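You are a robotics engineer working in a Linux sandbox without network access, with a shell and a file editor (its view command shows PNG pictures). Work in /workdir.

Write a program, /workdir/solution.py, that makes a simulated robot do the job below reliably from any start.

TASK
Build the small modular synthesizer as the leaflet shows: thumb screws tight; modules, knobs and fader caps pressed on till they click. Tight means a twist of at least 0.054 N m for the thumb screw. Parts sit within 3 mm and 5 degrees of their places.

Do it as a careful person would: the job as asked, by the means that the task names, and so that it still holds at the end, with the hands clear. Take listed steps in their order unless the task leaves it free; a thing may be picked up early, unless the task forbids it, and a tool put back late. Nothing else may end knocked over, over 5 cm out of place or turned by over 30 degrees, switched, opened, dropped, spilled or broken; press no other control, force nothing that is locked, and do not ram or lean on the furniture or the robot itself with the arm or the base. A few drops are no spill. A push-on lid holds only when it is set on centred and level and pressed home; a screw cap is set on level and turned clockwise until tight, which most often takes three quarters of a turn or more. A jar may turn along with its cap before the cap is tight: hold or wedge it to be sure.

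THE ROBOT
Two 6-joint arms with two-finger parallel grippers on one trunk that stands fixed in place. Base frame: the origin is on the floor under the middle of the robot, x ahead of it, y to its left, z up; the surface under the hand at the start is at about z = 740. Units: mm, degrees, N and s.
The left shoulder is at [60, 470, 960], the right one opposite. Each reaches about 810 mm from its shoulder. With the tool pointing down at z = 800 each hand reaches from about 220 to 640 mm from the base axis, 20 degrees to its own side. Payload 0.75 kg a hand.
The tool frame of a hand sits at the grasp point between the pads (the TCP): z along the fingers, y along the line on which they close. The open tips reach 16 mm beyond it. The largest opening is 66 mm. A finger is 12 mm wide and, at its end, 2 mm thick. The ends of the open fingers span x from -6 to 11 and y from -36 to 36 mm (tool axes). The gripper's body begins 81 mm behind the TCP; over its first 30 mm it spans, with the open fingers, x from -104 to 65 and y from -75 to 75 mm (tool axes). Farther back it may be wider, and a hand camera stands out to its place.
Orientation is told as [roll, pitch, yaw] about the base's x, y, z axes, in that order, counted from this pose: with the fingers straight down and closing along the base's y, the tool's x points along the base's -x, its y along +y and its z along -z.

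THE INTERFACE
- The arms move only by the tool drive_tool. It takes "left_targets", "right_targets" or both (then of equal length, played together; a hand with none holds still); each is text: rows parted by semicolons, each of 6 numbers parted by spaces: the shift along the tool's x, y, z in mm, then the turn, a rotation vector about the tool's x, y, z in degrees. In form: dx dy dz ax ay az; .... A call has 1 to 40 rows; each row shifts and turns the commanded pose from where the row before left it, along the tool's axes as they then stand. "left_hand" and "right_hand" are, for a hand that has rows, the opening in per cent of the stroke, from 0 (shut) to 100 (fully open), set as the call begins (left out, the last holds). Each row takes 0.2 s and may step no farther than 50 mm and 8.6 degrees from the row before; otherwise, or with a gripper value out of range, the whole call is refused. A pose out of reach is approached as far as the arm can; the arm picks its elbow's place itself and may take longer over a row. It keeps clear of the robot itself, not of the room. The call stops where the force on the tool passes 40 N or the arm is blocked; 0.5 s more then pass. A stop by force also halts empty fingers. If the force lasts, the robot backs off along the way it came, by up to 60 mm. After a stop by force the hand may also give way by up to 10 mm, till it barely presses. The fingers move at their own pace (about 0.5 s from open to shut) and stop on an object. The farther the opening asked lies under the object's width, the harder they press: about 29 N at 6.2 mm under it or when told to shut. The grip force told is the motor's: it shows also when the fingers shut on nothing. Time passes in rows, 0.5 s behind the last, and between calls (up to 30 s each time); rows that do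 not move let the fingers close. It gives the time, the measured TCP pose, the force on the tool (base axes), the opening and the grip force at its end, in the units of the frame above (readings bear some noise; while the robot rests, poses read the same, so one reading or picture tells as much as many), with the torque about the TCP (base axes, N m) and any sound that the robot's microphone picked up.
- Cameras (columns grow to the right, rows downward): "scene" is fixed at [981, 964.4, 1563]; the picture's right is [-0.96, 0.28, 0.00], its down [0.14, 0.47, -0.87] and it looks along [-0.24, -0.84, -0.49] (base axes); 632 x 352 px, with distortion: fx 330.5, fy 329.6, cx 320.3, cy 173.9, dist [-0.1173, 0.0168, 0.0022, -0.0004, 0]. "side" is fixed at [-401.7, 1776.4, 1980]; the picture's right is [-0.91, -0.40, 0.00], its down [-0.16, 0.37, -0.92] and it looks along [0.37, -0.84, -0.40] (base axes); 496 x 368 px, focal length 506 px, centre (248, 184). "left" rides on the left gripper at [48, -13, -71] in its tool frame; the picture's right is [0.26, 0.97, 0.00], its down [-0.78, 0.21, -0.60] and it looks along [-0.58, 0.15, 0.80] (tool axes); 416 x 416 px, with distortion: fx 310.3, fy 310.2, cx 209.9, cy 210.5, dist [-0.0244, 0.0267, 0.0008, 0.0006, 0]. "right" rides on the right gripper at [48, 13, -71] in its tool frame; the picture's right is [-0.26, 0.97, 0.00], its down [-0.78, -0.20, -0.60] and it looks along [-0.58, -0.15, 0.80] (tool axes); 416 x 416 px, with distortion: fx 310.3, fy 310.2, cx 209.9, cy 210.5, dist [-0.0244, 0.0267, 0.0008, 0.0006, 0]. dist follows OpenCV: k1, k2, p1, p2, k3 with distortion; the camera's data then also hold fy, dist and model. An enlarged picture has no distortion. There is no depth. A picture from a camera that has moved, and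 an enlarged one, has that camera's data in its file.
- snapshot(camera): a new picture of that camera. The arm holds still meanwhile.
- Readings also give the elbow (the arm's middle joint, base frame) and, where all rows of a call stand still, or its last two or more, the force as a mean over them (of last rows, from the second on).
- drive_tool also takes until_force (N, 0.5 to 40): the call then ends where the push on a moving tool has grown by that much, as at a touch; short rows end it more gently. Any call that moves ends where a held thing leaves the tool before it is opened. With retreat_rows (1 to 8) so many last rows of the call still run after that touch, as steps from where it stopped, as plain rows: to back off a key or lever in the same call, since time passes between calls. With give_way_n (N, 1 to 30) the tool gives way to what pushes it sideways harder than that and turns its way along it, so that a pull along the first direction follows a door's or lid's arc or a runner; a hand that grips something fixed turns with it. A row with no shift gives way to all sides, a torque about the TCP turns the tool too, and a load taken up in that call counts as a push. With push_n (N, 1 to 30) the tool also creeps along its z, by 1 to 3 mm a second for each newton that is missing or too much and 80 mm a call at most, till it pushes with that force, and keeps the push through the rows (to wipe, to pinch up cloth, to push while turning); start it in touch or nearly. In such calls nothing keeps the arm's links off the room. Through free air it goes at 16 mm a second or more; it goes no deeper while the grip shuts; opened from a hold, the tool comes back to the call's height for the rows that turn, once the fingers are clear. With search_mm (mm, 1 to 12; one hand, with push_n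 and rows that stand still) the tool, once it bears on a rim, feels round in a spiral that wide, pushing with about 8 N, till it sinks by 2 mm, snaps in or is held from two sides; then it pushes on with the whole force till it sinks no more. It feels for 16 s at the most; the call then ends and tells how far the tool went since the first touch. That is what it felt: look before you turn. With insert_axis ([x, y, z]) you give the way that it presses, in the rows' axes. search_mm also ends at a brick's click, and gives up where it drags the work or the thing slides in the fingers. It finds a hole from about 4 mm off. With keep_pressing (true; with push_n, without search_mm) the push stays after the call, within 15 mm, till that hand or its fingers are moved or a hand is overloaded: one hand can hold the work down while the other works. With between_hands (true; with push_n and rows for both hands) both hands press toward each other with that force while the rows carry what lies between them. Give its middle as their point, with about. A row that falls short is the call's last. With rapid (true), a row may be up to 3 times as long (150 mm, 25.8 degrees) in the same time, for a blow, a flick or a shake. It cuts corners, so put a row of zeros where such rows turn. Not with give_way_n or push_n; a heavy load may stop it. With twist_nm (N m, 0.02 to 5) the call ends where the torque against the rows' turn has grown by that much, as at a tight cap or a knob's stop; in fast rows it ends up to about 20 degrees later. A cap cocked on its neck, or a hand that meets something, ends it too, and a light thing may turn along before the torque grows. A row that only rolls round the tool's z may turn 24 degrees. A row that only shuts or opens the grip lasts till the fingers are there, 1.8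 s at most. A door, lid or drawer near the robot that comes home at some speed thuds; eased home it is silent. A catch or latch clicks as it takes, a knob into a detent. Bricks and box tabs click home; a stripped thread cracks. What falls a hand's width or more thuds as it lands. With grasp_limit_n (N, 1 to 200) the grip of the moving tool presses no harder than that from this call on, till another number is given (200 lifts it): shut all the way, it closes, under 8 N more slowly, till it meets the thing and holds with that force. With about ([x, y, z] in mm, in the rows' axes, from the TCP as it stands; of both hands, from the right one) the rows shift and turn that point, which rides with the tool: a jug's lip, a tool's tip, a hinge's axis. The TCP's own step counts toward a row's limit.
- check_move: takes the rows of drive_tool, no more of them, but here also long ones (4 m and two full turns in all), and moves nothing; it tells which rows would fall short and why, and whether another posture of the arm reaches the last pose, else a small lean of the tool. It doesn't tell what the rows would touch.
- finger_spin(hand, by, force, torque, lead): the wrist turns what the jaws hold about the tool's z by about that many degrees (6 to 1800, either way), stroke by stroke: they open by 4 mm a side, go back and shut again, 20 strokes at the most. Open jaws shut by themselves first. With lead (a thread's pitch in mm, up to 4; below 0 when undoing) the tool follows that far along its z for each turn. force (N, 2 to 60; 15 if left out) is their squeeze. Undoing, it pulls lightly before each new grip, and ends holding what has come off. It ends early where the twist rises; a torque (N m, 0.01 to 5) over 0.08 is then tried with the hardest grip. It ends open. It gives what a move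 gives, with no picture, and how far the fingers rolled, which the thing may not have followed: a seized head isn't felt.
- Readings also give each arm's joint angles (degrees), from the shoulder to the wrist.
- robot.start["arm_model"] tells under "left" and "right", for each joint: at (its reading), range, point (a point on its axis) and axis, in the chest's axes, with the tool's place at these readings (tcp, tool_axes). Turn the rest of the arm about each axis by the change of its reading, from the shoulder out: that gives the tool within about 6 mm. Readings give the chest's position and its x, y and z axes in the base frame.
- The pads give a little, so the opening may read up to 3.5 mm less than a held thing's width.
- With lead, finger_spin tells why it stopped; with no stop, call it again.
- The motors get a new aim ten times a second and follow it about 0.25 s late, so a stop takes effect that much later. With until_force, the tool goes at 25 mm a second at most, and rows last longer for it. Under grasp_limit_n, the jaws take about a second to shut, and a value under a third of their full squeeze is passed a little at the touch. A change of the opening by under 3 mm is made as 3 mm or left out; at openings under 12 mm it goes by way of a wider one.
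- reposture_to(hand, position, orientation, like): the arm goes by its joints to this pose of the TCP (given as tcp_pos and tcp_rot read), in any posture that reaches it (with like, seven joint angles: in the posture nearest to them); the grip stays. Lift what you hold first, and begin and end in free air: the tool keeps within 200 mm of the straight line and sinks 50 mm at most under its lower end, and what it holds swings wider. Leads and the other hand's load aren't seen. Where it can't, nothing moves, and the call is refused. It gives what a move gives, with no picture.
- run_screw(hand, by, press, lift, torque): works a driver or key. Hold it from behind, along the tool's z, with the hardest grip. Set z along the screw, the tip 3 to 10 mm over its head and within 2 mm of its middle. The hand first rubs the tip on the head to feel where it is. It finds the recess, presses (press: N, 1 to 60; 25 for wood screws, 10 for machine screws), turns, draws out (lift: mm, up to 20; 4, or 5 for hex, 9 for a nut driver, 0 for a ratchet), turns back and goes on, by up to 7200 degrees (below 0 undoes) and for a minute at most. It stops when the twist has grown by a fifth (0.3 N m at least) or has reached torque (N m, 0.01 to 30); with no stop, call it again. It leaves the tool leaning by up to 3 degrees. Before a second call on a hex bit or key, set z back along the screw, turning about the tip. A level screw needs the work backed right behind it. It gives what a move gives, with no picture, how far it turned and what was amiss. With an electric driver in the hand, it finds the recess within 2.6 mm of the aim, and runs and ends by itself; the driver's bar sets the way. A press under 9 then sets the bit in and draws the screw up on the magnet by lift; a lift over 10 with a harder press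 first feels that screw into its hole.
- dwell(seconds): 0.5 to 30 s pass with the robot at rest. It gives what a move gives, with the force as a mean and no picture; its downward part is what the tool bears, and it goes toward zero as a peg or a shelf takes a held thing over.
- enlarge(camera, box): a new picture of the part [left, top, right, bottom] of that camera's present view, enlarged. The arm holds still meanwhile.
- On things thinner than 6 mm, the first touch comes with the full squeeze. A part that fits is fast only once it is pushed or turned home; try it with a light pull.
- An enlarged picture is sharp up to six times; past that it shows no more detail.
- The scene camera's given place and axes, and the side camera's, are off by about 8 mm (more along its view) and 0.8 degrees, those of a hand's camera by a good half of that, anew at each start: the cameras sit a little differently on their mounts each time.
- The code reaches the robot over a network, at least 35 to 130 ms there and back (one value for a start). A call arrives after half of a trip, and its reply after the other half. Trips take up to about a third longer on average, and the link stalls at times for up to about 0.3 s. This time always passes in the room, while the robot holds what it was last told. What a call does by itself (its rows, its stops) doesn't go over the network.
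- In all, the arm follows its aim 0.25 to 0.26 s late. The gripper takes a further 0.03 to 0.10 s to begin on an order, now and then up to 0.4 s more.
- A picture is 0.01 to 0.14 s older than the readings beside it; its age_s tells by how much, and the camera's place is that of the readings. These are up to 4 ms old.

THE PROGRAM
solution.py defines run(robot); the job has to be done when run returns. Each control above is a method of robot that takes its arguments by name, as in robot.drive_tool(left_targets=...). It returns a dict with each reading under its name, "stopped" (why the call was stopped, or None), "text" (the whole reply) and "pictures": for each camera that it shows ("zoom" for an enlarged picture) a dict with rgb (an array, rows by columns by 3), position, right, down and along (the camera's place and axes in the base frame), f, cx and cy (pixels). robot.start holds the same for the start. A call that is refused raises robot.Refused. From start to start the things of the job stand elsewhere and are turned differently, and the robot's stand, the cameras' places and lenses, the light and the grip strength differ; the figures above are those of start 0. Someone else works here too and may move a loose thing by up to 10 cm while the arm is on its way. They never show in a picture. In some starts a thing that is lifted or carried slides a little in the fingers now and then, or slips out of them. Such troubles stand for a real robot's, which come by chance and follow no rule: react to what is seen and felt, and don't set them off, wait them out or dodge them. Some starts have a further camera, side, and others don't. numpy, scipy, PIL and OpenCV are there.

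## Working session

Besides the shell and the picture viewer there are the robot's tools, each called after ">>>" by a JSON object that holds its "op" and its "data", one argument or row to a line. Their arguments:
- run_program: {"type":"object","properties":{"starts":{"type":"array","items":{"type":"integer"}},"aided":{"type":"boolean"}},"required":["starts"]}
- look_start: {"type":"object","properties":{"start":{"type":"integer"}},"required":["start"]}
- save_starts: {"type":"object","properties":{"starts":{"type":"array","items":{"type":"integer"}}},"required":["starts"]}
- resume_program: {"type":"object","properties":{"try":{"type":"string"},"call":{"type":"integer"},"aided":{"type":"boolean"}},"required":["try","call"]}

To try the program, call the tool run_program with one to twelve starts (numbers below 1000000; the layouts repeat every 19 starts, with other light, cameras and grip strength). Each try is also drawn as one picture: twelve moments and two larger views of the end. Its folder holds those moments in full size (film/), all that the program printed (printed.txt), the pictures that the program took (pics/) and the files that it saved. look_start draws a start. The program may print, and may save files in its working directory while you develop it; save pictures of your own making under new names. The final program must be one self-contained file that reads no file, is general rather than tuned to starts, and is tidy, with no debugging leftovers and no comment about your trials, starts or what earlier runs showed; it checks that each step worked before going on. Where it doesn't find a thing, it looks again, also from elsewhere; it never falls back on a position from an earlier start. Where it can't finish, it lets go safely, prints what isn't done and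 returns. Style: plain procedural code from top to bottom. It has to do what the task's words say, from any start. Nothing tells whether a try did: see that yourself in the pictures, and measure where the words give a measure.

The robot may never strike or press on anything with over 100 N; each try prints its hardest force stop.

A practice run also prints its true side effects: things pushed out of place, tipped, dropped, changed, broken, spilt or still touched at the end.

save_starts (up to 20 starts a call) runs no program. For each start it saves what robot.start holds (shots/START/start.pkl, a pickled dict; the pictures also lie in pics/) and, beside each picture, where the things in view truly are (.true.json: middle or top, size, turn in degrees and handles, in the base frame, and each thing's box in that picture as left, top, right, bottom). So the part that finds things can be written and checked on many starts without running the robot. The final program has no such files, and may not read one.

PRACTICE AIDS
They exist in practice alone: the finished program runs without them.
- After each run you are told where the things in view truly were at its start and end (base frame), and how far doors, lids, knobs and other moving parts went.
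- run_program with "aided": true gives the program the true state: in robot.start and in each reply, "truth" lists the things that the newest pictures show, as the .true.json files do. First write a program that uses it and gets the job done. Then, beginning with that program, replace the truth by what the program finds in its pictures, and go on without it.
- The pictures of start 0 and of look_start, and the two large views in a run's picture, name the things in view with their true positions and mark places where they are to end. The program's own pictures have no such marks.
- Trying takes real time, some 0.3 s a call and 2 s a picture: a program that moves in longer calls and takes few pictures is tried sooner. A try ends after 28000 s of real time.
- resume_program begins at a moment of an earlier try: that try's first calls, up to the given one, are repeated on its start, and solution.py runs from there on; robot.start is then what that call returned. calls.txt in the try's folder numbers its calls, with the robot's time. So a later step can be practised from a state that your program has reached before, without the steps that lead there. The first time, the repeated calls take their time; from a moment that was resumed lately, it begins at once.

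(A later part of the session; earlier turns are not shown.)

```bash
cd /workdir && cat src/80_hands*
```

```text
# ---------------------------------------------------------------- handling a thing

MOUTHS = {'cheek': 18, 'module': 12, 'screw': 10, 'knob': 12.5, 'cap': 12.5}  # how far over its seat a part first meets it
SEARCH = [np.zeros(3)] * 3 + [reach * about(2, 140 * k)[:, 0] * [1.7, 0.7, 0] for k, reach in enumerate(np.linspace(1.2, 2.6, 8))]
PINCH_PLAY = np.array([0.6, 0.25, 0.6, 1.5, 3, 1.5])  # how a thing may shift between the fingers


def watch(arm, thing, point=None):
    """Updates the model from a picture taken where the arm is, a close one of a small thing or of a point.
    Tells whether the thing may be where it is thought to be."""
    view = picture(arm, placed(thing)[:3, 3] if extent(thing) < 30 else point, 90)
    observe(view)
    for doubted in poorly_seen([world.case] + [thing] * (thing is not world.case), 0.66):
        refit(view, doubted)
    log_watch(arm, thing, view)  # dev
    return not thing.missed


def watch_case(arm, point=None):
    loosen(world.case, leeway(world.case, 1.5))
    if not watch(arm, world.case, point):
        raise Mishap('the case has moved')


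def close_in(arm, T, distances, way=Z):
    for distance in distances:
        nudge(arm, shifted(T, distance * way))
        if bears(arm):
            return
    creep(arm, T, 1.2, tries=3)


def rise(arm, height):
    glide(arm, shifted(placed(arm.tool), height * Z))


def pick_up(thing, carry):
    """Grasps and lifts a thing as planned. Gives False, with nothing touched, if the plan has to be made anew."""
    arm, way = carry.arm, way_out(carry.tool)
    thing.pose = before = min(thing.pose @ twins(thing.family), key=lambda T: norm(step_between(T @ carry.grasp, carry.tool)[3:]))
    park(other_arm(arm))
    travel(arm, shifted(carry.tool, 45 * way), carry.opening)
    loosen(thing, leeway(thing, 1) * [1, 1, 0.3, 0.3, 0.3, 1])
    thing.known = watch(arm, thing)
    moved = step_between(before, placed(thing)) * (1 if extent(thing) > 30 else [1, 1, 1, 0, 0, 1])
    if not thing.known or norm(moved * [1, 1, 1, 0.5, 0.5, 0.5]) > 6:
        return False
    T = nudged(before, moved) @ inv(before) @ carry.tool
    close_in(arm, shifted(T, 15 * way), (15, 4, 0), way)
    close_in(arm, T, (7, 0), way)
    if miss_of(arm, T)[2] > -3:
        set_grip(arm, 0)
    log('GRIP', thing.name, arm.width, carry.width, miss_of(arm, T))  # dev
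    if not -4 < arm.width - carry.width < (2.5 if extent(thing) > 30 else 0.7):
        thing.known = False
        raise Mishap(f'the grasp of the {thing.name} failed')
    pinch = inv(placed(arm.tool)) @ placed(thing) @ carry.grasp @ pose(at=TIP)
    squared = nudged(pinch, np.r_[-Y * pinch[1, 3], np.cross(pinch[:3, 1], Y) / DEG])
    arm.holds, thing.lay, thing.width, thing.seat, thing.turns = thing, placed(thing), carry.width, None, 0
    put(thing, placed(arm.tool) @ squared @ inv(carry.grasp @ pose(at=TIP)), PINCH_PLAY, arm.tool)
    watch(arm, thing)
    rise(arm, 40)
    world.clicked = False
    return True


def check_hold(arm, play=1.0):
    loosen(arm.holds, play * PINCH_PLAY)
    return watch(arm, arm.holds)


def ease(arm):
    """Takes the pressure off whatever the tool bears on."""
    if bears(arm):
        drive(arm, np.linspace(arm.aim, arm.links.angles, 3)[1:])
    relax(arm)


def let_go(arm, opening):
    ease(arm)
    thing, arm.holds = arm.holds, None
    put(thing, placed(thing), leeway(thing, 1.5))
    set_grip(arm, opening)
    rise(arm, 45)


def lower(arm, T):
    """Brings the held thing to a pose from above, till it bears on what is under it."""
    thing = arm.holds
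    travel(arm, shifted(T @ inv(thing.pose), 25 * Z))
    check_hold(arm)
    for height in (12, *np.arange(4, -12, -2.5)):
        nudge(arm, shifted(T @ inv(thing.pose), height * Z))
        if bears(arm):
            break
    log('LAID', step_between(T, placed(thing)))  # dev


def tool_for(arm, parent, seat, offset):
    """The tool's pose that has the held thing at an offset from its seat on a parent."""
    return placed(parent) @ shifted(seat, offset) @ inv(arm.holds.pose)


def off_seat(thing, parent, seat):
    return step_between(seat, inv(placed(parent)) @ placed(thing))


def peck(arm, parent, seat, offset):
    """Lowers the held thing toward its seat till it bears on something. Tells whether it is felt and seen to have gone in."""
    thing, mouth = arm.holds, MOUTHS[arm.holds.family]
    point, inside = apply(thing.pose, -10 * Z), 9 if thing.family == 'cheek' else mouth - 3.7
    creep(arm, tool_for(arm, parent, seat, offset + (mouth + 3) * Z), 0.7, point, 5)
    height = off_seat(thing, parent, seat)[2]
    while not bears(arm) and height > -8:
        height = min(height, off_seat(thing, parent, seat)[2] + 1) - (2 if height > mouth - 4 else 3.5)
        nudge(arm, tool_for(arm, parent, seat, offset + height * Z), point)
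        log('      rel', off_seat(thing, parent, seat))  # dev
    log('PECK', thing.name, offset, off_seat(thing, parent, seat), arm.force.round())  # dev
    if world.clicked or not -6.5 < off_seat(thing, parent, seat)[2] < inside:
        return world.clicked
    return check_hold(arm) and off_seat(thing, parent, seat)[2] < inside + 1 and angle_between(placed(thing)[:3, 2], Z) < 14


def insert(arm, parent, seat):
    """Brings the held thing over its seat and pecks at that, farther and farther around, and most of all along the
    fingers' faces, where the camera judges worst. Tells whether it went in. A cheek comes down clear of the case first."""
    family, doubts = arm.holds.family, 0
    mouth, outward = MOUTHS[family] * Z, 7 * np.sign(seat[0, 3]) * X * (family == 'cheek')
    for _ in range(3):
        travel(arm, tool_for(arm, parent, seat, mouth + 32 * Z + outward))
        loosen(parent, leeway(parent, 1))
        check_hold(arm)
        if not parent.missed:
            break
        find_moved()
    facing = about(2, heading((inv(placed(parent)) @ placed(arm.tool))[:3, 1]) + 90)
    for offset in SEARCH:
        T = tool_for(arm, parent, seat, mouth / 2)
        if strain(angles_for(arm, T), 1.5) == np.inf or room(arm, obstacles(arm), T, arm.width) < -4:
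            break
        for height, share in ((22, 1), (13, 1), (7, 0.5)) if family == 'cheek' else ((11, 0),):
            nudge(arm, tool_for(arm, parent, seat, mouth + height * Z + share * outward))
        loosen(parent, leeway(parent, 0.5))
        doubts += not check_hold(arm, 0.6) or parent.missed
        if doubts > 2:
            break
        if angle_between(placed(arm.holds)[:3, 2], Z) < 12 and peck(arm, parent, seat, facing @ offset):
            return True
        nudge(arm, shifted(placed(arm.tool), 7 * Z))
    return False


def in_rack(T):
    return cdist([apply(T, -8.5 * Z)], apply(placed(named('board')[0]), RACK_HOLES)).min() < 6


def set_down(arm, T, opening):
    """Leaves the held thing at a pose for the time being; a screw may go into a hole of the rack."""
    thing, board = arm.holds, named('board')[0]
    if not in_rack(T):
        lower(arm, T)
    elif not insert(arm, board, inv(placed(board)) @ T):
        raise Mishap("the screw doesn't go into the rack")
    let_go(arm, opening)
    thing.known = watch(arm, thing)


def lay_aside(arm):
    """Lays the held thing on a free part of the table: the way up that it lay, or else as it hangs from the upright hand."""
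    thing, side = arm.holds, world.arms.index(arm)
    spot = free_spots(scenery(surroundings([world.table])), extent(thing))[side]
    poses = pose(about(2, ANY)[:, None] @ np.array([thing.lay[:3, :3], POINTING_DOWN @ thing.pose[:3, :3]]), spot)
    poses[..., 2, 3] += TABLE_TOP - apply(poses, thing.shape['corners'].reshape(-1, 3))[..., 2].min(-1)
    costs = reach_costs(poses @ inv(thing.pose), 2)[side] + [0, 1.3]
    set_down(arm, poses.reshape(-1, 4, 4)[costs.argmin()], arm.width + 13)
    thing.known = False


def push(arm, most, point=TIP):
    """Pushes straight down with a point of the tool, harder and harder, till a click or that many newtons."""
    for _ in range(14):
        if world.clicked or arm.force[2] > most or norm(arm.force) > most + 3:
            break
        effect = jacobian(arm.links.angles + arm.links.offsets, point)
        drive(arm, [arm.aim - 3.5 * effect[2] / (1000 * DEG * STIFFNESS)] * 3)


def handiest(tools, costs):
    """The arm and the one of some poses of the tool that cost least. The other arm makes way."""
    side, k = np.unravel_index(costs.argmin(), costs.shape)
    if costs[side, k] == np.inf:
        raise Mishap('no arm reaches the place')
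    park(world.arms[1 - side])
    return world.arms[side], tools[k]


def hover(arm, T, opening):
    """Brings the tool over a pose at the case and looks. Gives that pose as the case is now seen to stand."""
    on_case = inv(placed(world.case)) @ T
    travel(arm, shifted(T, 38 * Z), opening)
    watch_case(arm)
    return placed(world.case) @ on_case


def press(point, most):
    """Presses on a point of the case with the shut fingertips of the arm that reaches it best. Tells how far over it they ended."""
    R = about(2, np.arange(0, 360, 15))[:, None] @ about(0, np.arange(-30, 31, 10)) @ POINTING_DOWN
    tools = placed(world.case) @ pose(R.reshape(-1, 3, 3), point) @ pose(at=-TIP)
    costs = reach_costs(tools, 12) + [np.nan_to_num(norm(angles_for(arm, tools) - arm.links.angles, axis=1)) / 200 for arm in world.arms]
    costs += np.maximum(3 - room(world.left, scenery(surroundings()), shifted(tools, 4 * Z), 0), 0)
    arm, T = handiest(tools, costs)
    T = hover(arm, T, 0)
    close_in(arm, T, (18, 8, 3, *range(0, -10, -2)))
    push(arm, most)
    log('PRESSED', world.clicked, arm.name, miss_of(arm, T), arm.force)  # dev
    height = -miss_of(arm, T)[2]
    ease(arm)
    rise(arm, 40)
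    return height


def way_into_the_open(scene, points, length, bearings):
    """The level shift of a length that gains some points the most room without running them into anything or off the table."""
    ways = length * about(2, bearings)[:, :, 0]
    gaps = clearance(scene, points + ways[:, None, None] * np.reshape((0.25, 0.5, 0.9, 1.4), (4, 1, 1)), 12)
    ends = points.mean(0) + ways
    costs = -np.sqrt(gaps.clip(0)).mean((1, 2)) - 0.2 * gaps.min(2).clip(-4, 0).mean(1) + (ends[:, 0] < world.edge + length)
    return ways[np.argmin(costs + norm(ends - nearest_arm(points[0]).shoulder[:3, 3], axis=1).clip(540) / 150)]


def drag_clear(thing):
    """Draws a thing that lies too close to others into the open, with the fingertips pressing on its top.
    A round one is rolled."""
    T, scene = placed(thing), scenery(surroundings([thing]))
    points = apply(T, thing.shape['marks'][:, :3])
    top, turned = np.array([*T[:2, 3], points[:, 2].max()]), heading(T[:3, 2] if abs(T[2, 2]) < 0.7 else T[:3, 1])
    rolls = thing.family in ('screw', 'knob') and abs(T[2, 2]) < 0.7
    length, bearings = (13, (turned + 90, turned - 90)) if rolls else (13 + extent(thing) / 2, FINE)
    way = way_into_the_open(scene, points[points[:, 2] > points[:, 2].min() + 3], length, bearings)
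    R = about(2, (turned, turned + 180))[:, None] @ about(1, (-20, 0, 20)) @ POINTING_DOWN
    tools = pose(R.reshape(-1, 3, 3), top) @ pose(at=-TIP)
    arm, tool = handiest(tools, reach_costs(tools, 6) + np.maximum(3 - room(world.left, scene, shifted(tools, 4 * Z), 8), 0))
    travel(arm, shifted(tool, 40 * Z), 25)
    watch(arm, thing)
    set_grip(arm, 8)
    close_in(arm, shifted(tool, (placed(thing) - T)[:3, 3]), (22, 10, 4, 4, *range(2, -6, -2)))
    log('DRAG', where(thing), way, miss_of(arm, tool), arm.force)  # dev
    thing.known, end = False, angles_for(arm, shifted(placed(arm.tool), way))
    for share in (1, 0.7, 0.7):  # the soft joints have to be aimed beyond the end
        drive(arm, np.linspace(arm.aim, arm.aim + share * np.nan_to_num(end - arm.links.angles), 7)[1:])
    ease(arm)
    rise(arm, 45)


def roll(arm, angle, step=23.5, **options):
    """Turns the wrist alone."""
    return drive(arm, np.linspace(arm.aim, [*arm.aim[:5], angle], int(abs(angle - arm.aim[5]) / step) + 2)[1:], **options)


def stroke(arm, screw, head, slowly):
    """Grips a screw's head and turns it by up to nearly a turn. Tells whether it stopped the wrist or rolled out of the grip."""
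    roll(arm, -160)
    put(screw, placed(screw), (0.3, 0.3, 1, 0.5, 0.5, 0), world.case)
    watch_case(arm, placed(screw)[:3, 3])
    axis = np.array([2.6 if slowly else 1.2, 0, TIP[2]])
    level = about(2, heading(-placed(arm.tool)[:3, 0])) @ POINTING_DOWN
    creep(arm, pose(level, apply(placed(world.case), head)) @ pose(at=-axis), 0.8, axis, 4)
    set_grip(arm, 6.5)
    if arm.width < 9.5:
        screw.known = False
        raise Mishap('the screw is not between the fingers')
    reply = roll(arm, -5, 4, twist_nm=0.07) if slowly else roll(arm, 160, twist_nm=0.05)
    screw.turns += (arm.links.angles[5] + 160) / 360
    resisted = 'torque' in (reply['stopped'] or '') or arm.width < 9.5
    log('STROKE', arm.name, arm.links.angles[5].round(), int(resisted), arm.width, off_seat(screw, world.case, screw.seat))  # dev
    set_grip(arm, 24)
    return resisted


def tighten(screw):
    """Turns a screw in. Once it resists, two slow strokes have to meet 0.07 N m. Tells whether they did with the screw down,
    which is felt if it has made too few turns for that."""
    head = apply(screw.seat, -2 * Z)
    tools = pose(about(2, np.arange(0, 360, 10)) @ POINTING_DOWN, apply(placed(world.case), head) + TIP * Z)
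    costs = reach_costs(tools, 0) + [np.nan_to_num(abs(angles_for(arm, tools)[:, 5] + 140)) / 100 + norm(miss_of(arm, tools[0])) / 1500
                                     for arm in world.arms]
    (arm, T), stops = handiest(tools, costs), 0
    close_in(arm, hover(arm, T, 26), (18, 8))
    for _ in range(16):
        stops = stops + 1 if stroke(arm, screw, head, stops > 0) else stops * (screw.turns > 5.5)
        if stops == 3:
            break
    rise(arm, 40)
    return stops == 3 and (screw.turns > 5.5 or press(apply(screw.seat, 5.5 * Z), 8) < 2)


def drag_case(goal):
    """Slides the case to a goal, with a hand on each cheek."""
    case, grasps, holds = world.case, grasps_of('cheek'), []
    cheeks = sorted(named('cheek'), key=lambda cheek: cheek.seat[0, 3])
    park(world.right)
    for side, (arm, cheek) in enumerate(zip(world.arms, cheeks)):
        here, there = (station(cheek, T @ cheek.seat, grasps, 4) for T in (placed(case), goal))
        costs = here.costs[side] + there.costs[side] + 99 * (apply(grasps.poses, TIP)[:, 2] < 14)
        if costs.min() > 99:
            raise Mishap('the case is out of reach')
        close_in(arm, hover(arm, shifted(here.tools[np.unravel_index(costs.argmin(), costs.shape)], 3 * Z), 27), (22, 10, 0))
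        set_grip(arm, 0)
        if arm.width < 12:
            raise Mishap('the grasp of the case failed')
        holds.append(inv(placed(case)) @ placed(arm.tool))
    for T in [*case_way(goal), goal]:
        left, right = (np.linspace(arm.aim, angles_for(arm, T @ hold) + 0.7 * (arm.aim - arm.links.angles), 6)[1:]
                       for arm, hold in zip(world.arms, holds))
        rows, world.right.aim = rows_of(world.right, right), right[-1]
        put(case, T, leeway(case, 8))
        drive(world.left, left, right_targets='; '.join(rows))
        log('   drag', [miss_of(arm, T @ hold) for arm, hold in zip(world.arms, holds)], world.right.force)  # dev
    for arm in world.arms:
        drive(arm, [arm.links.angles])
        set_grip(arm, 22)
        rise(arm, 45)
    look(world.left, goal[:3, 3], 300)
```

```bash
cd /workdir; cat src/90_job*
```

```text
# ---------------------------------------------------------------- the job

PRESS_POINTS = {'cheek': (0, 0, 23), 'module': (0, 3, 0), 'white module': (0, 18, 0), 'knob': (0, 0, 8), 'cap': (0, 0, 8)}


def leaflet_steps():
    """Each part with its seat on the case, in the leaflet's order."""
    steps = [('cheek', pose(at=(141 * s, 0, 31))) for s in (1, -1)]
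    steps += [(colour + ' module', module_seat(colour)) for colour in MODULES]
    steps += [('screw', module_seat(colour) @ pose(at=(0, SCREW_Y, 8.5))) for colour in MODULES]
    for colour in sorted(MODULES, key=lambda colour: colour == 'green'):
        steps += [('cap' if colour == 'green' else colour + ' knob', module_seat(colour) @ pose(at=(0, y, 10))) for y in MODULES[colour][2]]
    return steps


def sits(thing, seat, height):
    """Whether a thing is known to be on a seat, no higher than that over it."""
    shift = off_seat(thing, world.case, seat)[:3]
    return thing.known and norm(shift[:2]) < 3 and shift[2] < height and angle_between(placed(thing)[:3, 2], Z) < 3 + 150 / extent(thing)


def next_carry(things, seat):
    """The handiest of some like things, and how to carry it toward a seat. If none can be grasped, one is drawn clear."""
    goal = placed(world.case) @ seat
    found = sorted((thing for thing in things if thing.known), key=lambda thing: norm((placed(thing) - goal)[:3, 3]) - 500 * placed(thing)[2, 2])
    for thing in found:
        put(thing, rested(scenery(surroundings([thing])), thing, placed(thing)), leeway(thing, 0.7))
        carry = plan(thing, goal)
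        if carry:
            return thing, carry
    if not found:
        raise Mishap(f'no {things[0].name} is found')
    drag_clear(found[0])
    raise Mishap(f"the {things[0].name} couldn't be grasped where it lay")


def find_lost(things):
    find_moved()
    for thing in things:
        if not thing.known:
            find_again(thing)


def fetch(things, seat):
    """Gets one of some like things into a hand, grasped so that it can go on a seat; on the way it may be set down."""
    for _ in range(8):
        thing, carry = next_carry(things, seat)
        target = inv(placed(world.case)) @ carry.target
        if pick_up(thing, carry):
            if carry.final:
                return thing, carry, target
            set_down(carry.arm, carry.target, carry.release)
            things = [thing]
        find_lost(things)
    raise Mishap(f"the {things[0].name} can't be turned the right way")


def set_on(things, seat):
    """Sets one of some like things on a seat and gives that one. One that was set there before is taken to be there
    still unless it is seen elsewhere: making it fast will tell."""
    case, height = world.case, MOUTHS[things[0].family] - 2
    find_lost(things)
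    for thing in things:
        threaded = thing.turns > 1 and norm(off_seat(thing, case, seat)[:2]) < 8
        if sits(thing, seat, height) or thing.seat is seat and (threaded or not thing.known):
            return thing
        thing.seat = None
    thing, carry, target = fetch(things, seat)
    if not insert(carry.arm, case, target):
        raise Mishap(f"the {thing.name} doesn't go in")
    if thing.family in ('knob', 'cap'):
        push(carry.arm, 16, thing.pose[:3, 3])
    let_go(carry.arm, carry.release)
    put(thing, placed(case) @ shifted(target, 4.5 * Z * (thing.family == 'screw')), leeway(thing, 1), case)
    loosen(case, leeway(case, 1))
    thing.seat, thing.known = seat, watch(carry.arm, thing)
    log('LEFT', thing.name, off_seat(thing, case, target), world.clicked)  # dev
    find_moved()
    if not (world.clicked or sits(thing, seat, height)) and examine(carry.arm, thing, placed(thing)) and not sits(thing, seat, height):
        raise Mishap(f"the {thing.name} isn't on its seat")
    return thing


def install(kind, seat):
    """Sets a loose thing of a kind on its seat and makes it fast. From then on it is a part of the case."""
    case = world.case
    thing = set_on([thing for thing in named(kind) if thing.seat is None or thing.seat is seat], seat)
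    put(thing, placed(thing), leeway(thing, 1), case)
    thing.seat, point = seat, PRESS_POINTS.get(kind, PRESS_POINTS.get(thing.family))
    if kind == 'screw':
        fast = tighten(thing)
    elif kind == 'cheek':
        fast = abs(press(apply(seat, point), 12)) < 4
    else:
        for most in (30, 33):
            if not world.clicked:
                press(apply(seat, point), most)
        fast = world.clicked
    thing.known = False
    if not fast:
        raise Mishap(f"the {kind} isn't fast")
    case.shape = joined(case.shape, thing.shape, seat[:3, 3])


def move_case(goal):
    find_moved()
    if norm(step_between(placed(world.case), goal)) > 20 and not in_the_way(goal):
        drag_case(goal)


def bring_case_near(for_modules):
    """Slides the case to where it is best worked on, unless it still is there."""
    find_moved()
    if for_modules not in world.work_poses or norm(step_between(placed(world.case), world.work_poses[for_modules])) > 35:
        world.work_poses[for_modules] = work_pose(for_modules)
        move_case(world.work_poses[for_modules])


def free_hand(arm):
    """Puts back what the hand still holds, opens it and lifts it clear."""
    thing = arm.holds
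    if lost_hold(arm):
        put(thing, placed(thing), 0)
        arm.holds, thing.known = None, False
    drive(arm, [arm.links.angles])
    if arm.holds:
        rise(arm, 35)
        if not (in_rack(thing.lay) and works(set_down, arm, thing.lay, arm.width + 9)) and arm.holds:
            lay_aside(arm)
    elif placed(arm.tool)[2, 3] < SAFE_HEIGHT:
        set_grip(arm, arm.width + 9)
        rise(arm, 50)


def works(step, *arguments):
    """Carries out a step and tells whether it went without a mishap."""
    try:
        step(*arguments)
    except (Mishap, world.robot.Refused) as trouble:
        print('Mishap:', trouble)
        log('MISHAP', trouble)  # dev
        return False
    return True


def persist(tries, step, *arguments):
    """Tries a step till it works, and frees the hands after each mishap."""
    for _ in range(tries):
        if works(step, *arguments):
            return True
        for arm in world.arms:
            any(works(free_hand, arm) for _ in range(3))
    return False


def assemble(steps):
    """Takes steps off the list as they are done, till one doesn't work in several tries."""
    failures = 0
    while steps and failures < (3 if world.case.missed else 10):
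        kind, seat = steps[0]
        log('STEP', 20 - len(steps), kind)  # dev
        if kind != 'cheek':
            persist(2, bring_case_near, kind.endswith('module'))
        failures = 0 if persist(1, install, kind, seat) else failures + 1
        if not failures:
            del steps[0]
            checkpoint('s%d' % (20 - len(steps)))  # dev


def run(robot):
    steps = leaflet_steps()
    for _ in range(3):
        begin(robot)
        if persist(1, survey):
            world.home = placed(world.case)
            checkpoint('survey')  # dev
            assemble(steps)
            break
    finish(steps)


def finish(steps):
    """Puts the synthesizer back where the case stood, takes the hands away and tells what is left to do."""
    if all(kind != 'cheek' for kind, _ in steps):
        persist(3, move_case, world.home)
    for arm in world.arms:
        persist(2, park, arm)
    print('Not done: ' + ', '.join(kind for kind, _ in steps) if steps else 'The synthesizer is built.')
```

```bash
cd /workdir && cat src/70_plan* src/55_paths*
```

```text
# ---------------------------------------------------------------- planning grasps

def grasps_of(family):
    """The ways to pinch a thing: the tool's poses in the thing's axes, the widths held and what each way costs."""
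    along_x, along_y, along_z, leans, rows = about(2, 90), UPRIGHT, about(0, (90, -90)), range(-180, 180, 10), []
    pinches = {  # the closing line, the width, the place of the fingertips, their depth beyond it, the leans, the cost
        'module': [(about(2, yaw), 10.4, (0, 53, 9), 3, range(-50, 51, 10), 0) for yaw in (0, 180)],
        'cheek': [(along_x, 16, (0, y, z), 0, leans, abs(y) / 40) for y in range(-60, 61, 20) for z in (15, 9, -9)]
        + [(line, 46, (0, y, 0), 2, leans, abs(y) / 20) for line in along_z for y in range(-30, 31, 15)],
        'screw': [(along_y, 14, (0, 0, 0), depth, leans, cost) for depth, cost in ((4, 0), (2, 0.3))]
        + [(along_y, 3, (0, 0, -14.5), 3.5, (-120, -110, -100, 100, 110, 120), 1.5)] + [(line, 24, (0, 0, -6), 3.5, (0,), 3) for line in along_z],
        'knob': [(along_y, 18, (0, 0, 0), depth, leans, cost) for depth, cost in ((3, 0), (1.5, 0.3))]
        + [(line, 16, (0, 0, 0), 3, (0,), 1) for line in along_z],
        'cap': [(line, width, (0, 0, 0), depth, leans, cost) for line, width in zip((along_x, along_y, *along_z), (12, 18, 16, 16))
                for depth, cost in ((2.5, 0), (0.5, 0.2), (-1.5, 0.5))],
    }
    for line, width, place, depth, angles, cost in pinches[family]:
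        rows += [(pose(line @ about(1, lean) @ POINTING_DOWN, place) @ pose(at=depth * Z - TIP), width, cost) for lean in angles]
    return Record(**dict(zip(('poses', 'widths', 'costs'), map(np.array, zip(*rows)))))


def twins(family):
    """The turns about its own axis that leave a thing as it was."""
    return pose(about(2, np.arange(0, 360, {'screw': 15, 'knob': 15, 'cap': 180, 'cheek': 180}.get(family, 360))))


def way_out(T):
    """The direction, as nearly up as the fingers allow, in which the tool comes and goes."""
    return unit(Z - T[2, 1] * T[:3, 1])


def surroundings(but=()):
    """The shapes and poses of the things on the table and of the robot's body."""
    things = known_things([world.left.tool, world.right.tool, *but])
    return [(thing.shape, placed(thing)) for thing in things] + [(ROBOT_BODY, pose())]


def best_opening(arm, scene, T, width):
    """The clearance of the hand on its way to a grasp, and the opening that gives it."""
    way = shifted(T, np.array([[0], [7], [20], [45]]) * way_out(T))
    return max((min(room(arm, scene, way, width + extra).min(), 4), width + extra) for extra in (4, 7, 13))


def reach_costs(tools, lean_cost):
    """What poses of the tool cost each arm. Leaning and strained postures cost more."""
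    lean = angle_between(tools[..., :3, 2], -Z)
    cost = np.where(lean > 75, np.inf, lean_cost * (lean / 45) ** 2)
    return np.array([cost + 1.5 * strain(angles_for(arm, tools)) + 0.5 * strain(angles_for(arm, shifted(tools, 40 * Z))) for arm in world.arms])


def station(thing, T, grasps, lean_cost=1.0, rolls=(0,), cost=0):
    """A pose of a thing, with what each grasp costs each arm there. Collisions are only looked for later."""
    rolled = pose(at=TIP) @ pose(about(0, rolls)) @ pose(at=-TIP)
    tools = ((T @ twins(thing.family))[:, None, None] @ grasps.poses @ rolled[:, None]).reshape(-1, len(grasps.poses), 4, 4)
    cost = cost + (tools[..., 2, 1] / 0.35) ** 2 + grasps.costs / 2 + np.resize(np.abs(rolls) / 8, len(tools))[:, None]
    cost[apply(tools, HAND_BODY['corners'].reshape(-1, 3))[..., 2].min(-1) < TABLE_TOP] = np.inf
    return Record(pose=T, tools=tools, costs=cost + reach_costs(tools, lean_cost), openings={}, scene=None)


def free_spots(scene, size):
    """Places on the table to set a thing down: a roomy one for each arm, and one between them that may be narrow."""
    spots = np.insert(grid(np.arange(250, 540, 15), np.arange(-420, 421, 15)).reshape(-1, 2), 2, TABLE_TOP + 5, 1)
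    gaps = np.minimum(clearance(scene, spots, size + 80), spots[:, 0] - world.edge + 20)
    reach = np.array([np.maximum(abs(norm(spots[:, :2] - arm.shoulder[:2, 3], axis=1) - 430) - 80, 0) for arm in world.arms])
    return [spots[np.argmax(gaps - far - 500 * (gaps < need + 12))] - 5 * Z
            for far, need in ((0.4 * reach[0], size), (0.4 * reach[1], size), (0.8 * reach.max(0), min(size, 25)))]


def free_rack_holes():
    boards = [placed(thing) for thing in known_things() if thing.family == 'board']
    others = scenery([(thing.shape, placed(thing)) for thing in known_things() if thing.family != 'board'])
    return [hole for T in boards for hole in apply(T, RACK_HOLES) if clearance(others, hole + 8 * Z) > 10]


def way_stations(thing, grasps):
    """The poses in which a thing can be left to be grasped anew."""
    rests = {'cheek': [(UPRIGHT, 23, 0), (ON_SIDE, 8, 0), (ON_END, 70, 1), (ON_END.T, 70, 1)], 'module': [(about(0, 8), 22.2, 2)],
             'screw': [(ON_SIDE, 7, 0)]}.get(thing.family, [(R, height, 0) for R, height, _ in RESTS[thing.family][1:]])
    scene, outside = scenery(surroundings([thing, world.table])), skin(thing.shape['corners'], 15)
    poses = [(pose(about(2, yaw) @ R, spot + height * Z), cost) for spot in free_spots(scene, extent(thing)) for R, height, cost in rests
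             for yaw in range(0, 360 // len(twins(thing.family)) if abs(R[2, 2]) > 0.9 else 360, 30)]
    stations = [station(thing, T, grasps, cost=cost) for T, cost in poses
                if clearance(scene, apply(T, outside)).min() > 10 and apply(T, outside)[:, 0].min() > world.edge]
    for hole in free_rack_holes() if thing.family == 'screw' else ():
        stations.append(station(thing, pose(at=hole + 8.5 * Z), grasps, cost=0.5))
        stations[-1].costs += 1.5 * (stations[-1].tools[..., 2, 0] < -0.5)  # from the hand's low side the camera judges a hole badly
    return stations


def plan(thing, goal):
    """The first carry of the cheapest series, three at most, that brings a thing to its goal; or None."""
    grasps, around = grasps_of(thing.family), surroundings([thing])
    stations = [station(thing, placed(thing), grasps, rolls=(0,) if thing.family in ('screw', 'knob') else (0, -8, 8, -16, 16, -24, 24)),
                station(thing, goal, grasps, 6.0), *way_stations(thing, grasps)]
    costs = np.array([one.costs.min(1).ravel() for one in stations])
    for _ in range(4000):
        to_go = [costs[1]]  # for each arm and grasp, with the thing in hand and 0, 1 or 2 stops ahead
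        for _ in range(2):
            to_go.append(np.min(costs[2:] + np.min(costs[2:] + to_go[-1], 1, keepdims=True) + 2, 0, initial=np.inf))
        stops = np.argmin([np.min(costs[0] + ahead) for ahead in to_go])
        if np.min(costs[0] + to_go[stops]) == np.inf:
            break
        steps, at = [], 0
        for left in range(stops, -1, -1):
            hold = np.argmin(costs[at] + to_go[left])
            then = 2 + np.argmin(costs[2:, hold] + np.min(costs[2:] + to_go[left - 1], 1)) if left else 1
            steps, at = steps + [(at, hold), (then, hold)], then
        ends = []
        for at, hold in steps:
            one, (side, grasp) = stations[at], divmod(hold, len(grasps.poses))
            key = side, one.costs[side, :, grasp].argmin(), grasp
            if key in one.openings:
                ends.append(Record(arm=world.arms[side], tool=one.tools[key[1:]], opening=one.openings[key], target=one.pose,
                                   grasp=grasps.poses[grasp], width=grasps.widths[grasp]))
                continue
            one.scene = one.scene or scenery(around + [(thing.shape, one.pose)])
            gap, one.openings[key] = best_opening(world.arms[side], one.scene, one.tools[key[1:]], grasps.widths[grasp])
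            one.costs[key] += np.inf if gap < 0.4 else 0.5 * max(3 - gap, 0) ** 2 + 3 * max(1.8 - gap, 0)
            costs[at] = one.costs.min(1).ravel()
        if len(ends) == len(steps):
            log_plan(thing, ends, np.min(costs[0] + to_go[stops]), sum(len(one.openings) for one in stations))  # dev
            return Record(**{**vars(ends[0]), 'target': ends[1].tool @ inv(ends[1].grasp), 'release': ends[1].opening, 'final': stops == 0})
    return None


# ---------------------------------------------------------------- free postures and paths

SAFE_HEIGHT = TABLE_TOP + 130
ROBOT_BODY = shape([box('black', (-250, 162), (-630, 630), (780, 845), None)] + [rod('black', 60, 470 * s, 105, (833, 1010), None) for s in SIGNS])
HAND_BODY = shape([box('finger', (-27, 27), (-75, 75), (-130, -81), None), box('finger', (-104, 66), (-28, 28), (-135, -70), None),
                   box('finger', (-35, 35), (-35, 35), (-235, -130), None)])


def skin(solids, spacing):
    """Points on the faces of blocks, each given by its corners."""
    points = []
    for corners in solids:
        grid = corners.reshape(2, 2, 2, 3)
        counts = [int(norm(np.diff(grid, axis=k), axis=-1).max() / spacing) + 2 for k in range(3)]
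        a, b, c = (np.linspace((1, 0), (0, 1), count) for count in counts)
        outer = np.pad(np.zeros(np.subtract(counts, 2), bool), 1, constant_values=True)
        points.append(np.einsum('ai,bj,ck,ijkx->abcx', a, b, c, grid)[outer])
    return np.concatenate(points)


FINGER_SKIN = np.r_[skin(SHAPES['1 finger']['corners'][:2], 20),
                    skin([wedge('finger', ((-9, 12.2), (2.1, 11), -4), ((-1.8, 8.2), (0.1, 2.2), 16.3))['corners']], 7.5)]
HAND_SKIN = np.r_[skin([box('finger', *sides)['corners'] for sides in (
    ((-27, 27), (-75, 75), (-130, -81)), ((-104, -27), (-23, 23), (-135, -81)), ((40, 66), (-2, 28), (-100, -66)))], 19),
    skin([box('finger', (-35, 35), (-35, 35), (-235, -150))['corners']], 45)]


def hand_points(arm, opening):
    finger = FINGER_SKIN + opening / 2 * Y
    return np.r_[finger, finger * [1, -1, 1], HAND_SKIN * [1, -arm.out, 1]]


def obstacles(arm, but=()):
    """All that the arm could run into, the robot and its other hand too."""
    robot = [(ROBOT_BODY, pose()), (HAND_BODY, placed(other_arm(arm).tool))]
    return scenery([(thing.shape, placed(thing)) for thing in known_things([arm.tool, *but])] + robot)


def other_arm(arm):
    return world.left if arm is world.right else world.right


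def room(arm, scene, T, opening):
    """The hand's least clearance at each pose, less a margin that grows from the fingertips backward."""
    points = hand_points(arm, opening)
    return np.min(clearance(scene, apply(T, points)) - np.clip(0.06 * (16 - points[:, 2]), 0, 6), -1)


def strain(q, limit=1.0):
    """How awkward postures are: 0 in the middle of the joints' ranges, infinite beyond what is usable."""
    usable = np.array([[-110, -60, 24, -125, 13, -168], [110, 67, 165, 125, 116, 168]])
    easy = np.array([[-90, -30, 55, -60, 28, -140], [90, 55, 150, 60, 98, 140]])
    beyond = np.maximum(np.maximum((easy[0] - q) / (easy[0] - usable[0]), (q - easy[1]) / (usable[1] - easy[1])), 0)
    return np.where(np.all(beyond <= limit, -1), np.sum(beyond ** 2, -1), np.inf)


def way_is_clear(arm, scene, corners, opening):
    """Whether the hand and its load keep off everything, more so the farther they are from the path's ends."""
    path = tool_at(arm, np.array(spaced(corners, 20)))
    gaps = room(arm, scene, path, opening)
    if arm.holds:
        gaps = np.minimum(gaps, clearance(scene, apply(path @ arm.holds.pose, skin(arm.holds.shape['corners'], 15))).min(1))
    from_ends = cdist(path[:, :3, 3], tool_at(arm, np.array([corners[0], corners[-1]]))[:, :3, 3]).min(1)
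    return np.all(gaps > np.minimum(0.2 * from_ends - 2, 18))


def raised(arm, q, height):
    """The posture with the tool lifted to a height, and drawn toward the shoulder if need be."""
    T = tool_at(arm, q)
    inward = unit((arm.shoulder - T)[:3, 3] * [1, 1, 0])
    options = angles_for(arm, shifted(T, max(height - T[2, 3], 0) * Z + np.arange(0, 120, 10)[:, None] * inward))
    return next((option for option in options if option[2] > 20), q - [0, 12, 0, 0, 0, 0])


def travel(arm, T, opening=None):
    """Brings the tool near T, over the top of whatever is in between. An empty hand takes an opening on the way."""
    opening = None if arm.holds else opening
    start, goal, scene = arm.links.angles, angles_for(arm, T), obstacles(arm)
    if np.isnan(goal[2]):
        raise Mishap('a place is out of reach')
    corners = [start, goal]
    for height in SAFE_HEIGHT + np.array([-30, 10, 60, 120]):
        if way_is_clear(arm, scene, corners, max(arm.width, opening or 0)):
            break
        corners = [start, raised(arm, start, height), raised(arm, goal, height), goal]
    corners = [b for a, b in zip(corners, corners[1:]) if norm(b - a) > 0.01] or [goal]
    return follow(arm, corners, opening)


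def glide(arm, T, opening=None, stride=12):
    """Moves the tool to about T in a straight line, as far as it reaches."""
    start = placed(arm.tool)
    step = step_between(start, T)
    shares = np.linspace(0, 1, int(norm(step) / 40) + 2)[1:]
    corners = angles_for(arm, np.array([nudged(start, share * step) for share in shares]))
    return follow(arm, [q for q in corners if q[2] > 15] or [arm.links.angles], opening, stride)


def park(arm):
    T = pose(POINTING_DOWN, (330, 450 * arm.out, TABLE_TOP + 230))
    if norm(miss_of(arm, T)) > 25:
        travel(arm, T, STROKE)


def aim_camera(arm, point, distance, direction=Z):
    """Moves the camera to see a point from about that direction, in the part of the picture above the fingers."""
    choices = np.array(list(itertools.product(range(0, 360, 30), (1, 14, 27, 40, 53, 66), range(0, 360, 20), (0, 50, 120))))
    R = about(2, choices[:, 0]) @ about(1, choices[:, 1]) @ about(2, choices[:, 2])
    tools = pose(R @ about(0, 170), point + (distance + choices[:, 3:]) * R[:, :, 2]) @ inv(arm.camera.pose)
    q, scene = angles_for(arm, tools), obstacles(arm)
    cost = (strain(q) + (angle_between(R[:, :, 2], direction) / 22) ** 2 + choices[:, 3] / 80
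            + np.nan_to_num(norm(q - arm.links.angles, axis=1)) / 130)
    for k in np.argsort(cost)[:np.isfinite(cost).sum()]:
        if room(arm, scene, tools[k], STROKE) > 20:
            travel(arm, tools[k], STROKE)
            return


def picture(arm, point=None, size=0):
    """A view from the arm's camera; with a point, enlarged so that it shows size mm around it."""
    if point is not None:
        whole = view_of(arm, arm.lens)
        half = np.clip(whole.focal[0] * size / 2 / norm(point - whole.camera[:3, 3]), whole.size[0] / 12, whole.size.min() / 2)
        middle = np.clip(project(whole, point), half, whole.size - half)
        frame = [int(value) for value in np.r_[middle - half, middle + half]]
        return view_of(arm, world.robot.enlarge(camera=arm.name, box=frame)['pictures']['zoom'])
    return view_of(arm, world.robot.snapshot(camera=arm.name)['pictures'][arm.name])
```

```bash
cd /workdir && for s in 110 96; do echo == $s; grep -n -B7 "MISHAP the screw doesn't go into the rack" runs/032_start$s/log.txt | cut -c1-190 | head -50; done
```

```text
== 110
1264-1316.6       rel [ 0.71 -0.46  9.97 -0.15 -0.85  0.06]
1265-1317.6    . r 2 [ 470.8 -430.5  779.1] lag [ 0.12  0.55  0.11 -0.16 -0.37 -0.17] F [-2. -1.  6.] w 11.7 33.2
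1266-1317.6       rel [ 0.88 -0.59  9.84  0.24 -0.26 -0.52]
1267-1318.6    . r 2 [ 471.  -430.7  779. ] lag [ 0.13  0.9   0.09  0.06 -0.37 -0.54] F [-5. -1. 12.] w 11.7 33.5
1268-1318.6       rel [ 1.12 -0.71  9.79  0.35 -0.5  -0.53]
1269-1318.6 PECK screw [0. 0. 0.] [ 1.12 -0.71  9.79  0.35 -0.5  -0.53] [-5. -1. 12.]
1270-1319.8    . r 3 [ 470.8 -431.2  783.5] lag [ 0.13 -1.1  -0.11 -0.08  0.63  0.24] F [ 8. -3. -8.] w 11.7 33.1
1271:1319.8 MISHAP the screw doesn't go into the rack
--
1548-1587.8    . r 2 [ 466.2 -429.4  782.7] lag [ 0.04  0.21 -0.04 -0.06  0.29 -0.07] F [-0.  1.  2.] w 11.7 33.1
1549-1588.8    . r 2 [ 465.5 -428.9  780.7] lag [ 0.01  0.33 -0.03  0.29 -0.15 -0.25] F [-1.  0.  3.] w 11.7 32.5
1550-1588.8       rel [-0.87 -0.05 10.47 -0.39 -0.63 -0.44]
1551-1589.8    . r 2 [ 465.5 -428.9  780.2] lag [ 0.03  0.46  0.    0.31 -0.4  -0.46] F [-5.  1.  8.] w 11.7 32.5
1552-1589.8       rel [-0.92 -0.09  9.98 -0.34 -0.56 -0.48]
1553-1589.8 PECK screw [0. 0. 0.] [-0.92 -0.09  9.98 -0.34 -0.56 -0.48] [-5.  1.  8.]
1554-1591.0    . r 3 [ 464.4 -428.2  784.8] lag [ 0.03 -1.43 -0.02 -0.25  0.01 -0.1 ] F [ 4. -1. -7.] w 11.7 32.4
1555:1591.0 MISHAP the screw doesn't go into the rack
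--
1861-1893.5       rel [ 1.08 -0.07  9.87 -1.01 -0.23  0.1 ]
1862-1894.5    . r 2 [ 464.5 -430.   779.8] lag [ 0.05  0.55 -0.18 -0.08 -0.03  0.09] F [-7.  1.  6.] w 11.7 32.9
1863-1894.5       rel [ 1.   -0.22  9.53 -0.91 -0.15  0.11]
1864-1895.5    . r 2 [ 464.8 -430.   779.7] lag [ 0.19  0.62 -0.09 -0.2  -0.56 -0.36] F [-7. -0. 12.] w 11.7 32.9
1865-1895.5       rel [ 1.26 -0.15  9.34 -0.38  0.06 -0.24]
1866-1895.5 PECK screw [0. 0. 0.] [ 1.26 -0.15  9.34 -0.38  0.06 -0.24] [-7. -0. 12.]
1867-1896.7    . r 3 [ 463.5 -429.6  783. ] lag [ 0.18 -1.57 -0.07 -0.16  0.12  0.05] F [ 4. -2. -7.] w 11.7 33.0
1868:1896.7 MISHAP the screw doesn't go into the rack
--
1989-2009.5       rel [-1.26  2.47 12.24  0.09 -0.32 -0.24]
1990-2010.5    . r 2 [ 463.4 -428.6  780.6] lag [-0.01  0.22  0.02 -0.02 -0.14 -0.19] F [ 0. -1.  2.] w 11.7 33.4
1991-2010.5       rel [ 0.07  2.11 11.08 -0.23 -0.5  -0.5 ]
1992-2011.5    . r 2 [ 463.8 -428.7  779.6] lag [ 0.03  0.49 -0.01 -0.22 -0.21 -0.5 ] F [-4. -1.  8.] w 11.7 32.6
1993-2011.5       rel [ 0.45  2.01 10.11 -0.17 -0.42 -0.78]
1994-2011.5 PECK screw [-0.04  2.04  0.  ] [ 0.45  2.01 10.11 -0.17 -0.42 -0.78] [-4. -1.  8.]
1995-2012.7    . r 3 [ 463.7 -428.4  784.7] lag [ 0.01 -1.27  0.02 -0.19  0.22  0.47] F [ 6. -2. -6.] w 11.7 33.2
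1996:2012.7 MISHAP the screw doesn't go into the rack
--
2075-2080.6    . r 2 [ 462.7 -429.7  781.7] lag [ 0.03  0.06 -0.3  -0.06  0.04  0.29] F [1. 1. 2.] w 11.7 32.3
2076-2081.6    . r 2 [ 461.6 -429.3  779.2] lag [ 0.03  0.21 -0.25  0.5  -0.43 -0.38] F [-3.  1.  5.] w 11.7 32.9
2077-2081.6       rel [-2.12  0.2   9.4  -0.43  0.53  0.32]
2078-2082.5    . r 2 [ 462.4 -429.1  779. ] lag [ 0.04  0.17 -0.21  0.09 -0.62 -0.24] F [-8.  0. 10.] w 11.7 34.1
2079-2082.5       rel [-1.36  0.47  9.26 -0.27  0.36  0.15]
2080-2082.5 PECK screw [0. 0. 0.] [-1.36  0.47  9.26 -0.27  0.36  0.15] [-8.  0. 10.]
2081-2083.7    . r 3 [ 461.9 -428.7  783.5] lag [ 0.05 -1.39 -0.18 -0.24  0.16  0.17] F [ 7. -2. -9.] w 11.7 33.2
2082:2083.7 MISHAP the screw doesn't go into the rack
== 96
1246-1248.0       rel [-1.    0.41 10.03 -0.55 -0.6   0.07]
1247-1249.0    . r 2 [ 479.5 -325.3  778.1] lag [-0.06  0.16  0.22 -0.2  -0.5  -0.15] F [-7.  1.  5.] w 11.9 33.3
1248-1249.0       rel [-0.14  0.44  9.81 -0.66 -0.28 -0.23]
1249-1250.0    . r 2 [ 479.7 -325.2  778.1] lag [-0.05  0.64  0.15 -0.12 -0.47 -0.51] F [-7. -2. 10.] w 11.9 32.9
1250-1250.0       rel [ 0.11  0.53  9.8  -0.63 -0.31 -0.27]
1251-1250.0 PECK screw [0. 0. 0.] [ 0.11  0.53  9.8  -0.63 -0.31 -0.27] [-7. -2. 10.]
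1252-1251.1    . r 3 [ 479.9 -325.   782.3] lag [-0.03 -1.38  0.16 -0.27  0.33  0.59] F [ 5. -0. -6.] w 11.9 33.0
1253:1251.1 MISHAP the screw doesn't go into the rack
--
1317-1312.1 GRIP screw 11.9 14 [-0.79 -0.63 -0.6 ]
1318-1312.1 view 230 watch -1_finger:0.17 1_finger:0.05 -1_finger:0.06 1_finger:0.50 holder:0.64 board:1.00
1319-1312.1        screw [ 491.1 -420.1  747.4] yaw -76.5 tilt 93.7 in tool [ 0.24  0.11 -2.03] [ 0.81  0.01 -0.59]
1320-1313.9    . r 5 [ 495.8 -419.8  788.5] lag [ 0.03 -1.12  0.5  -0.36  0.53  0.33] F [ 8. -1. -6.] w 11.9 32.6
1321-1318.7    . r 21 [ 478.  -325.2  809. ] lag [ 0.09  0.51 -0.6   0.19 -0.14  0.68] F [-10.  -0.   4.] w 11.9 32.5
1322-1318.7 view 231 watch -1_finger:0.17 1_finger:0.05 -1_finger:0.06 1_finger:0.50 board:0.73 red_knob:0.88 red_knob:0.65 cap:0.83 cap:0.87 screw:0.91
1323-1318.7        screw [ 480.2 -326.4  808.6] yaw -74.7 tilt 1.5 in tool [-0.66  0.08 -1.74] [ 0.82  0.   -0.57]
1324:1318.7 MISHAP the screw doesn't go into the rack
--
1376-1370.0       rel [ 1.39  1.1  12.68  0.13 -0.84 -0.34]
1377-1371.0    . r 2 [ 480.5 -325.4  779.9] lag [-0.05  0.35 -0.13 -0.16 -0.19 -0.02] F [-5.  0.  6.] w 11.9 32.8
1378-1371.0       rel [-0.11  0.23 10.14 -0.26 -0.31 -0.3 ]
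1379-1371.9    . r 2 [ 480.6 -325.4  779.7] lag [-0.04  0.54 -0.08 -0.08 -0.41 -0.43] F [-8. -0. 10.] w 11.9 33.1
1380-1371.9       rel [-0.04  0.23  9.94 -0.25 -0.31 -0.3 ]
1381-1371.9 PECK screw [0. 0. 0.] [-0.04  0.23  9.94 -0.25 -0.31 -0.3 ] [-8. -0. 10.]
1382-1373.1    . r 3 [ 479.1 -326.4  783. ] lag [-0.04 -1.29 -0.07  0.41  0.33  0.09] F [ 4.  1. -6.] w 11.9 33.3
1383:1373.1 MISHAP the screw doesn't go into the rack
--
1435-1426.4       rel [-0.64  0.25  9.78 -0.2  -0.31 -0.22]
1436-1427.3    . r 2 [ 479.8 -324.8  779.2] lag [-0.02  0.25 -0.12 -0.24 -0.48 -0.09] F [-4.  0.  4.] w 11.9 32.9
1437-1427.3       rel [-0.58  0.25  9.79 -0.2  -0.32 -0.22]
1438-1428.3    . r 2 [ 480.1 -324.8  779.1] lag [-0.01  0.66 -0.04  0.16 -0.62 -0.52] F [-5. -2.  9.] w 11.9 32.8
1439-1428.3       rel [-0.24  0.22  9.72 -0.2  -0.35 -0.25]
1440-1428.3 PECK screw [0. 0. 0.] [-0.24  0.22  9.72 -0.2  -0.35 -0.25] [-5. -2.  9.]
1441-1429.5    . r 3 [ 479.3 -325.6  781.9] lag [-0.03 -1.36 -0.02  0.27  0.51 -0.2 ] F [ 2.  1. -7.] w 11.9 33.4
1442:1429.5 MISHAP the screw doesn't go into the rack
```

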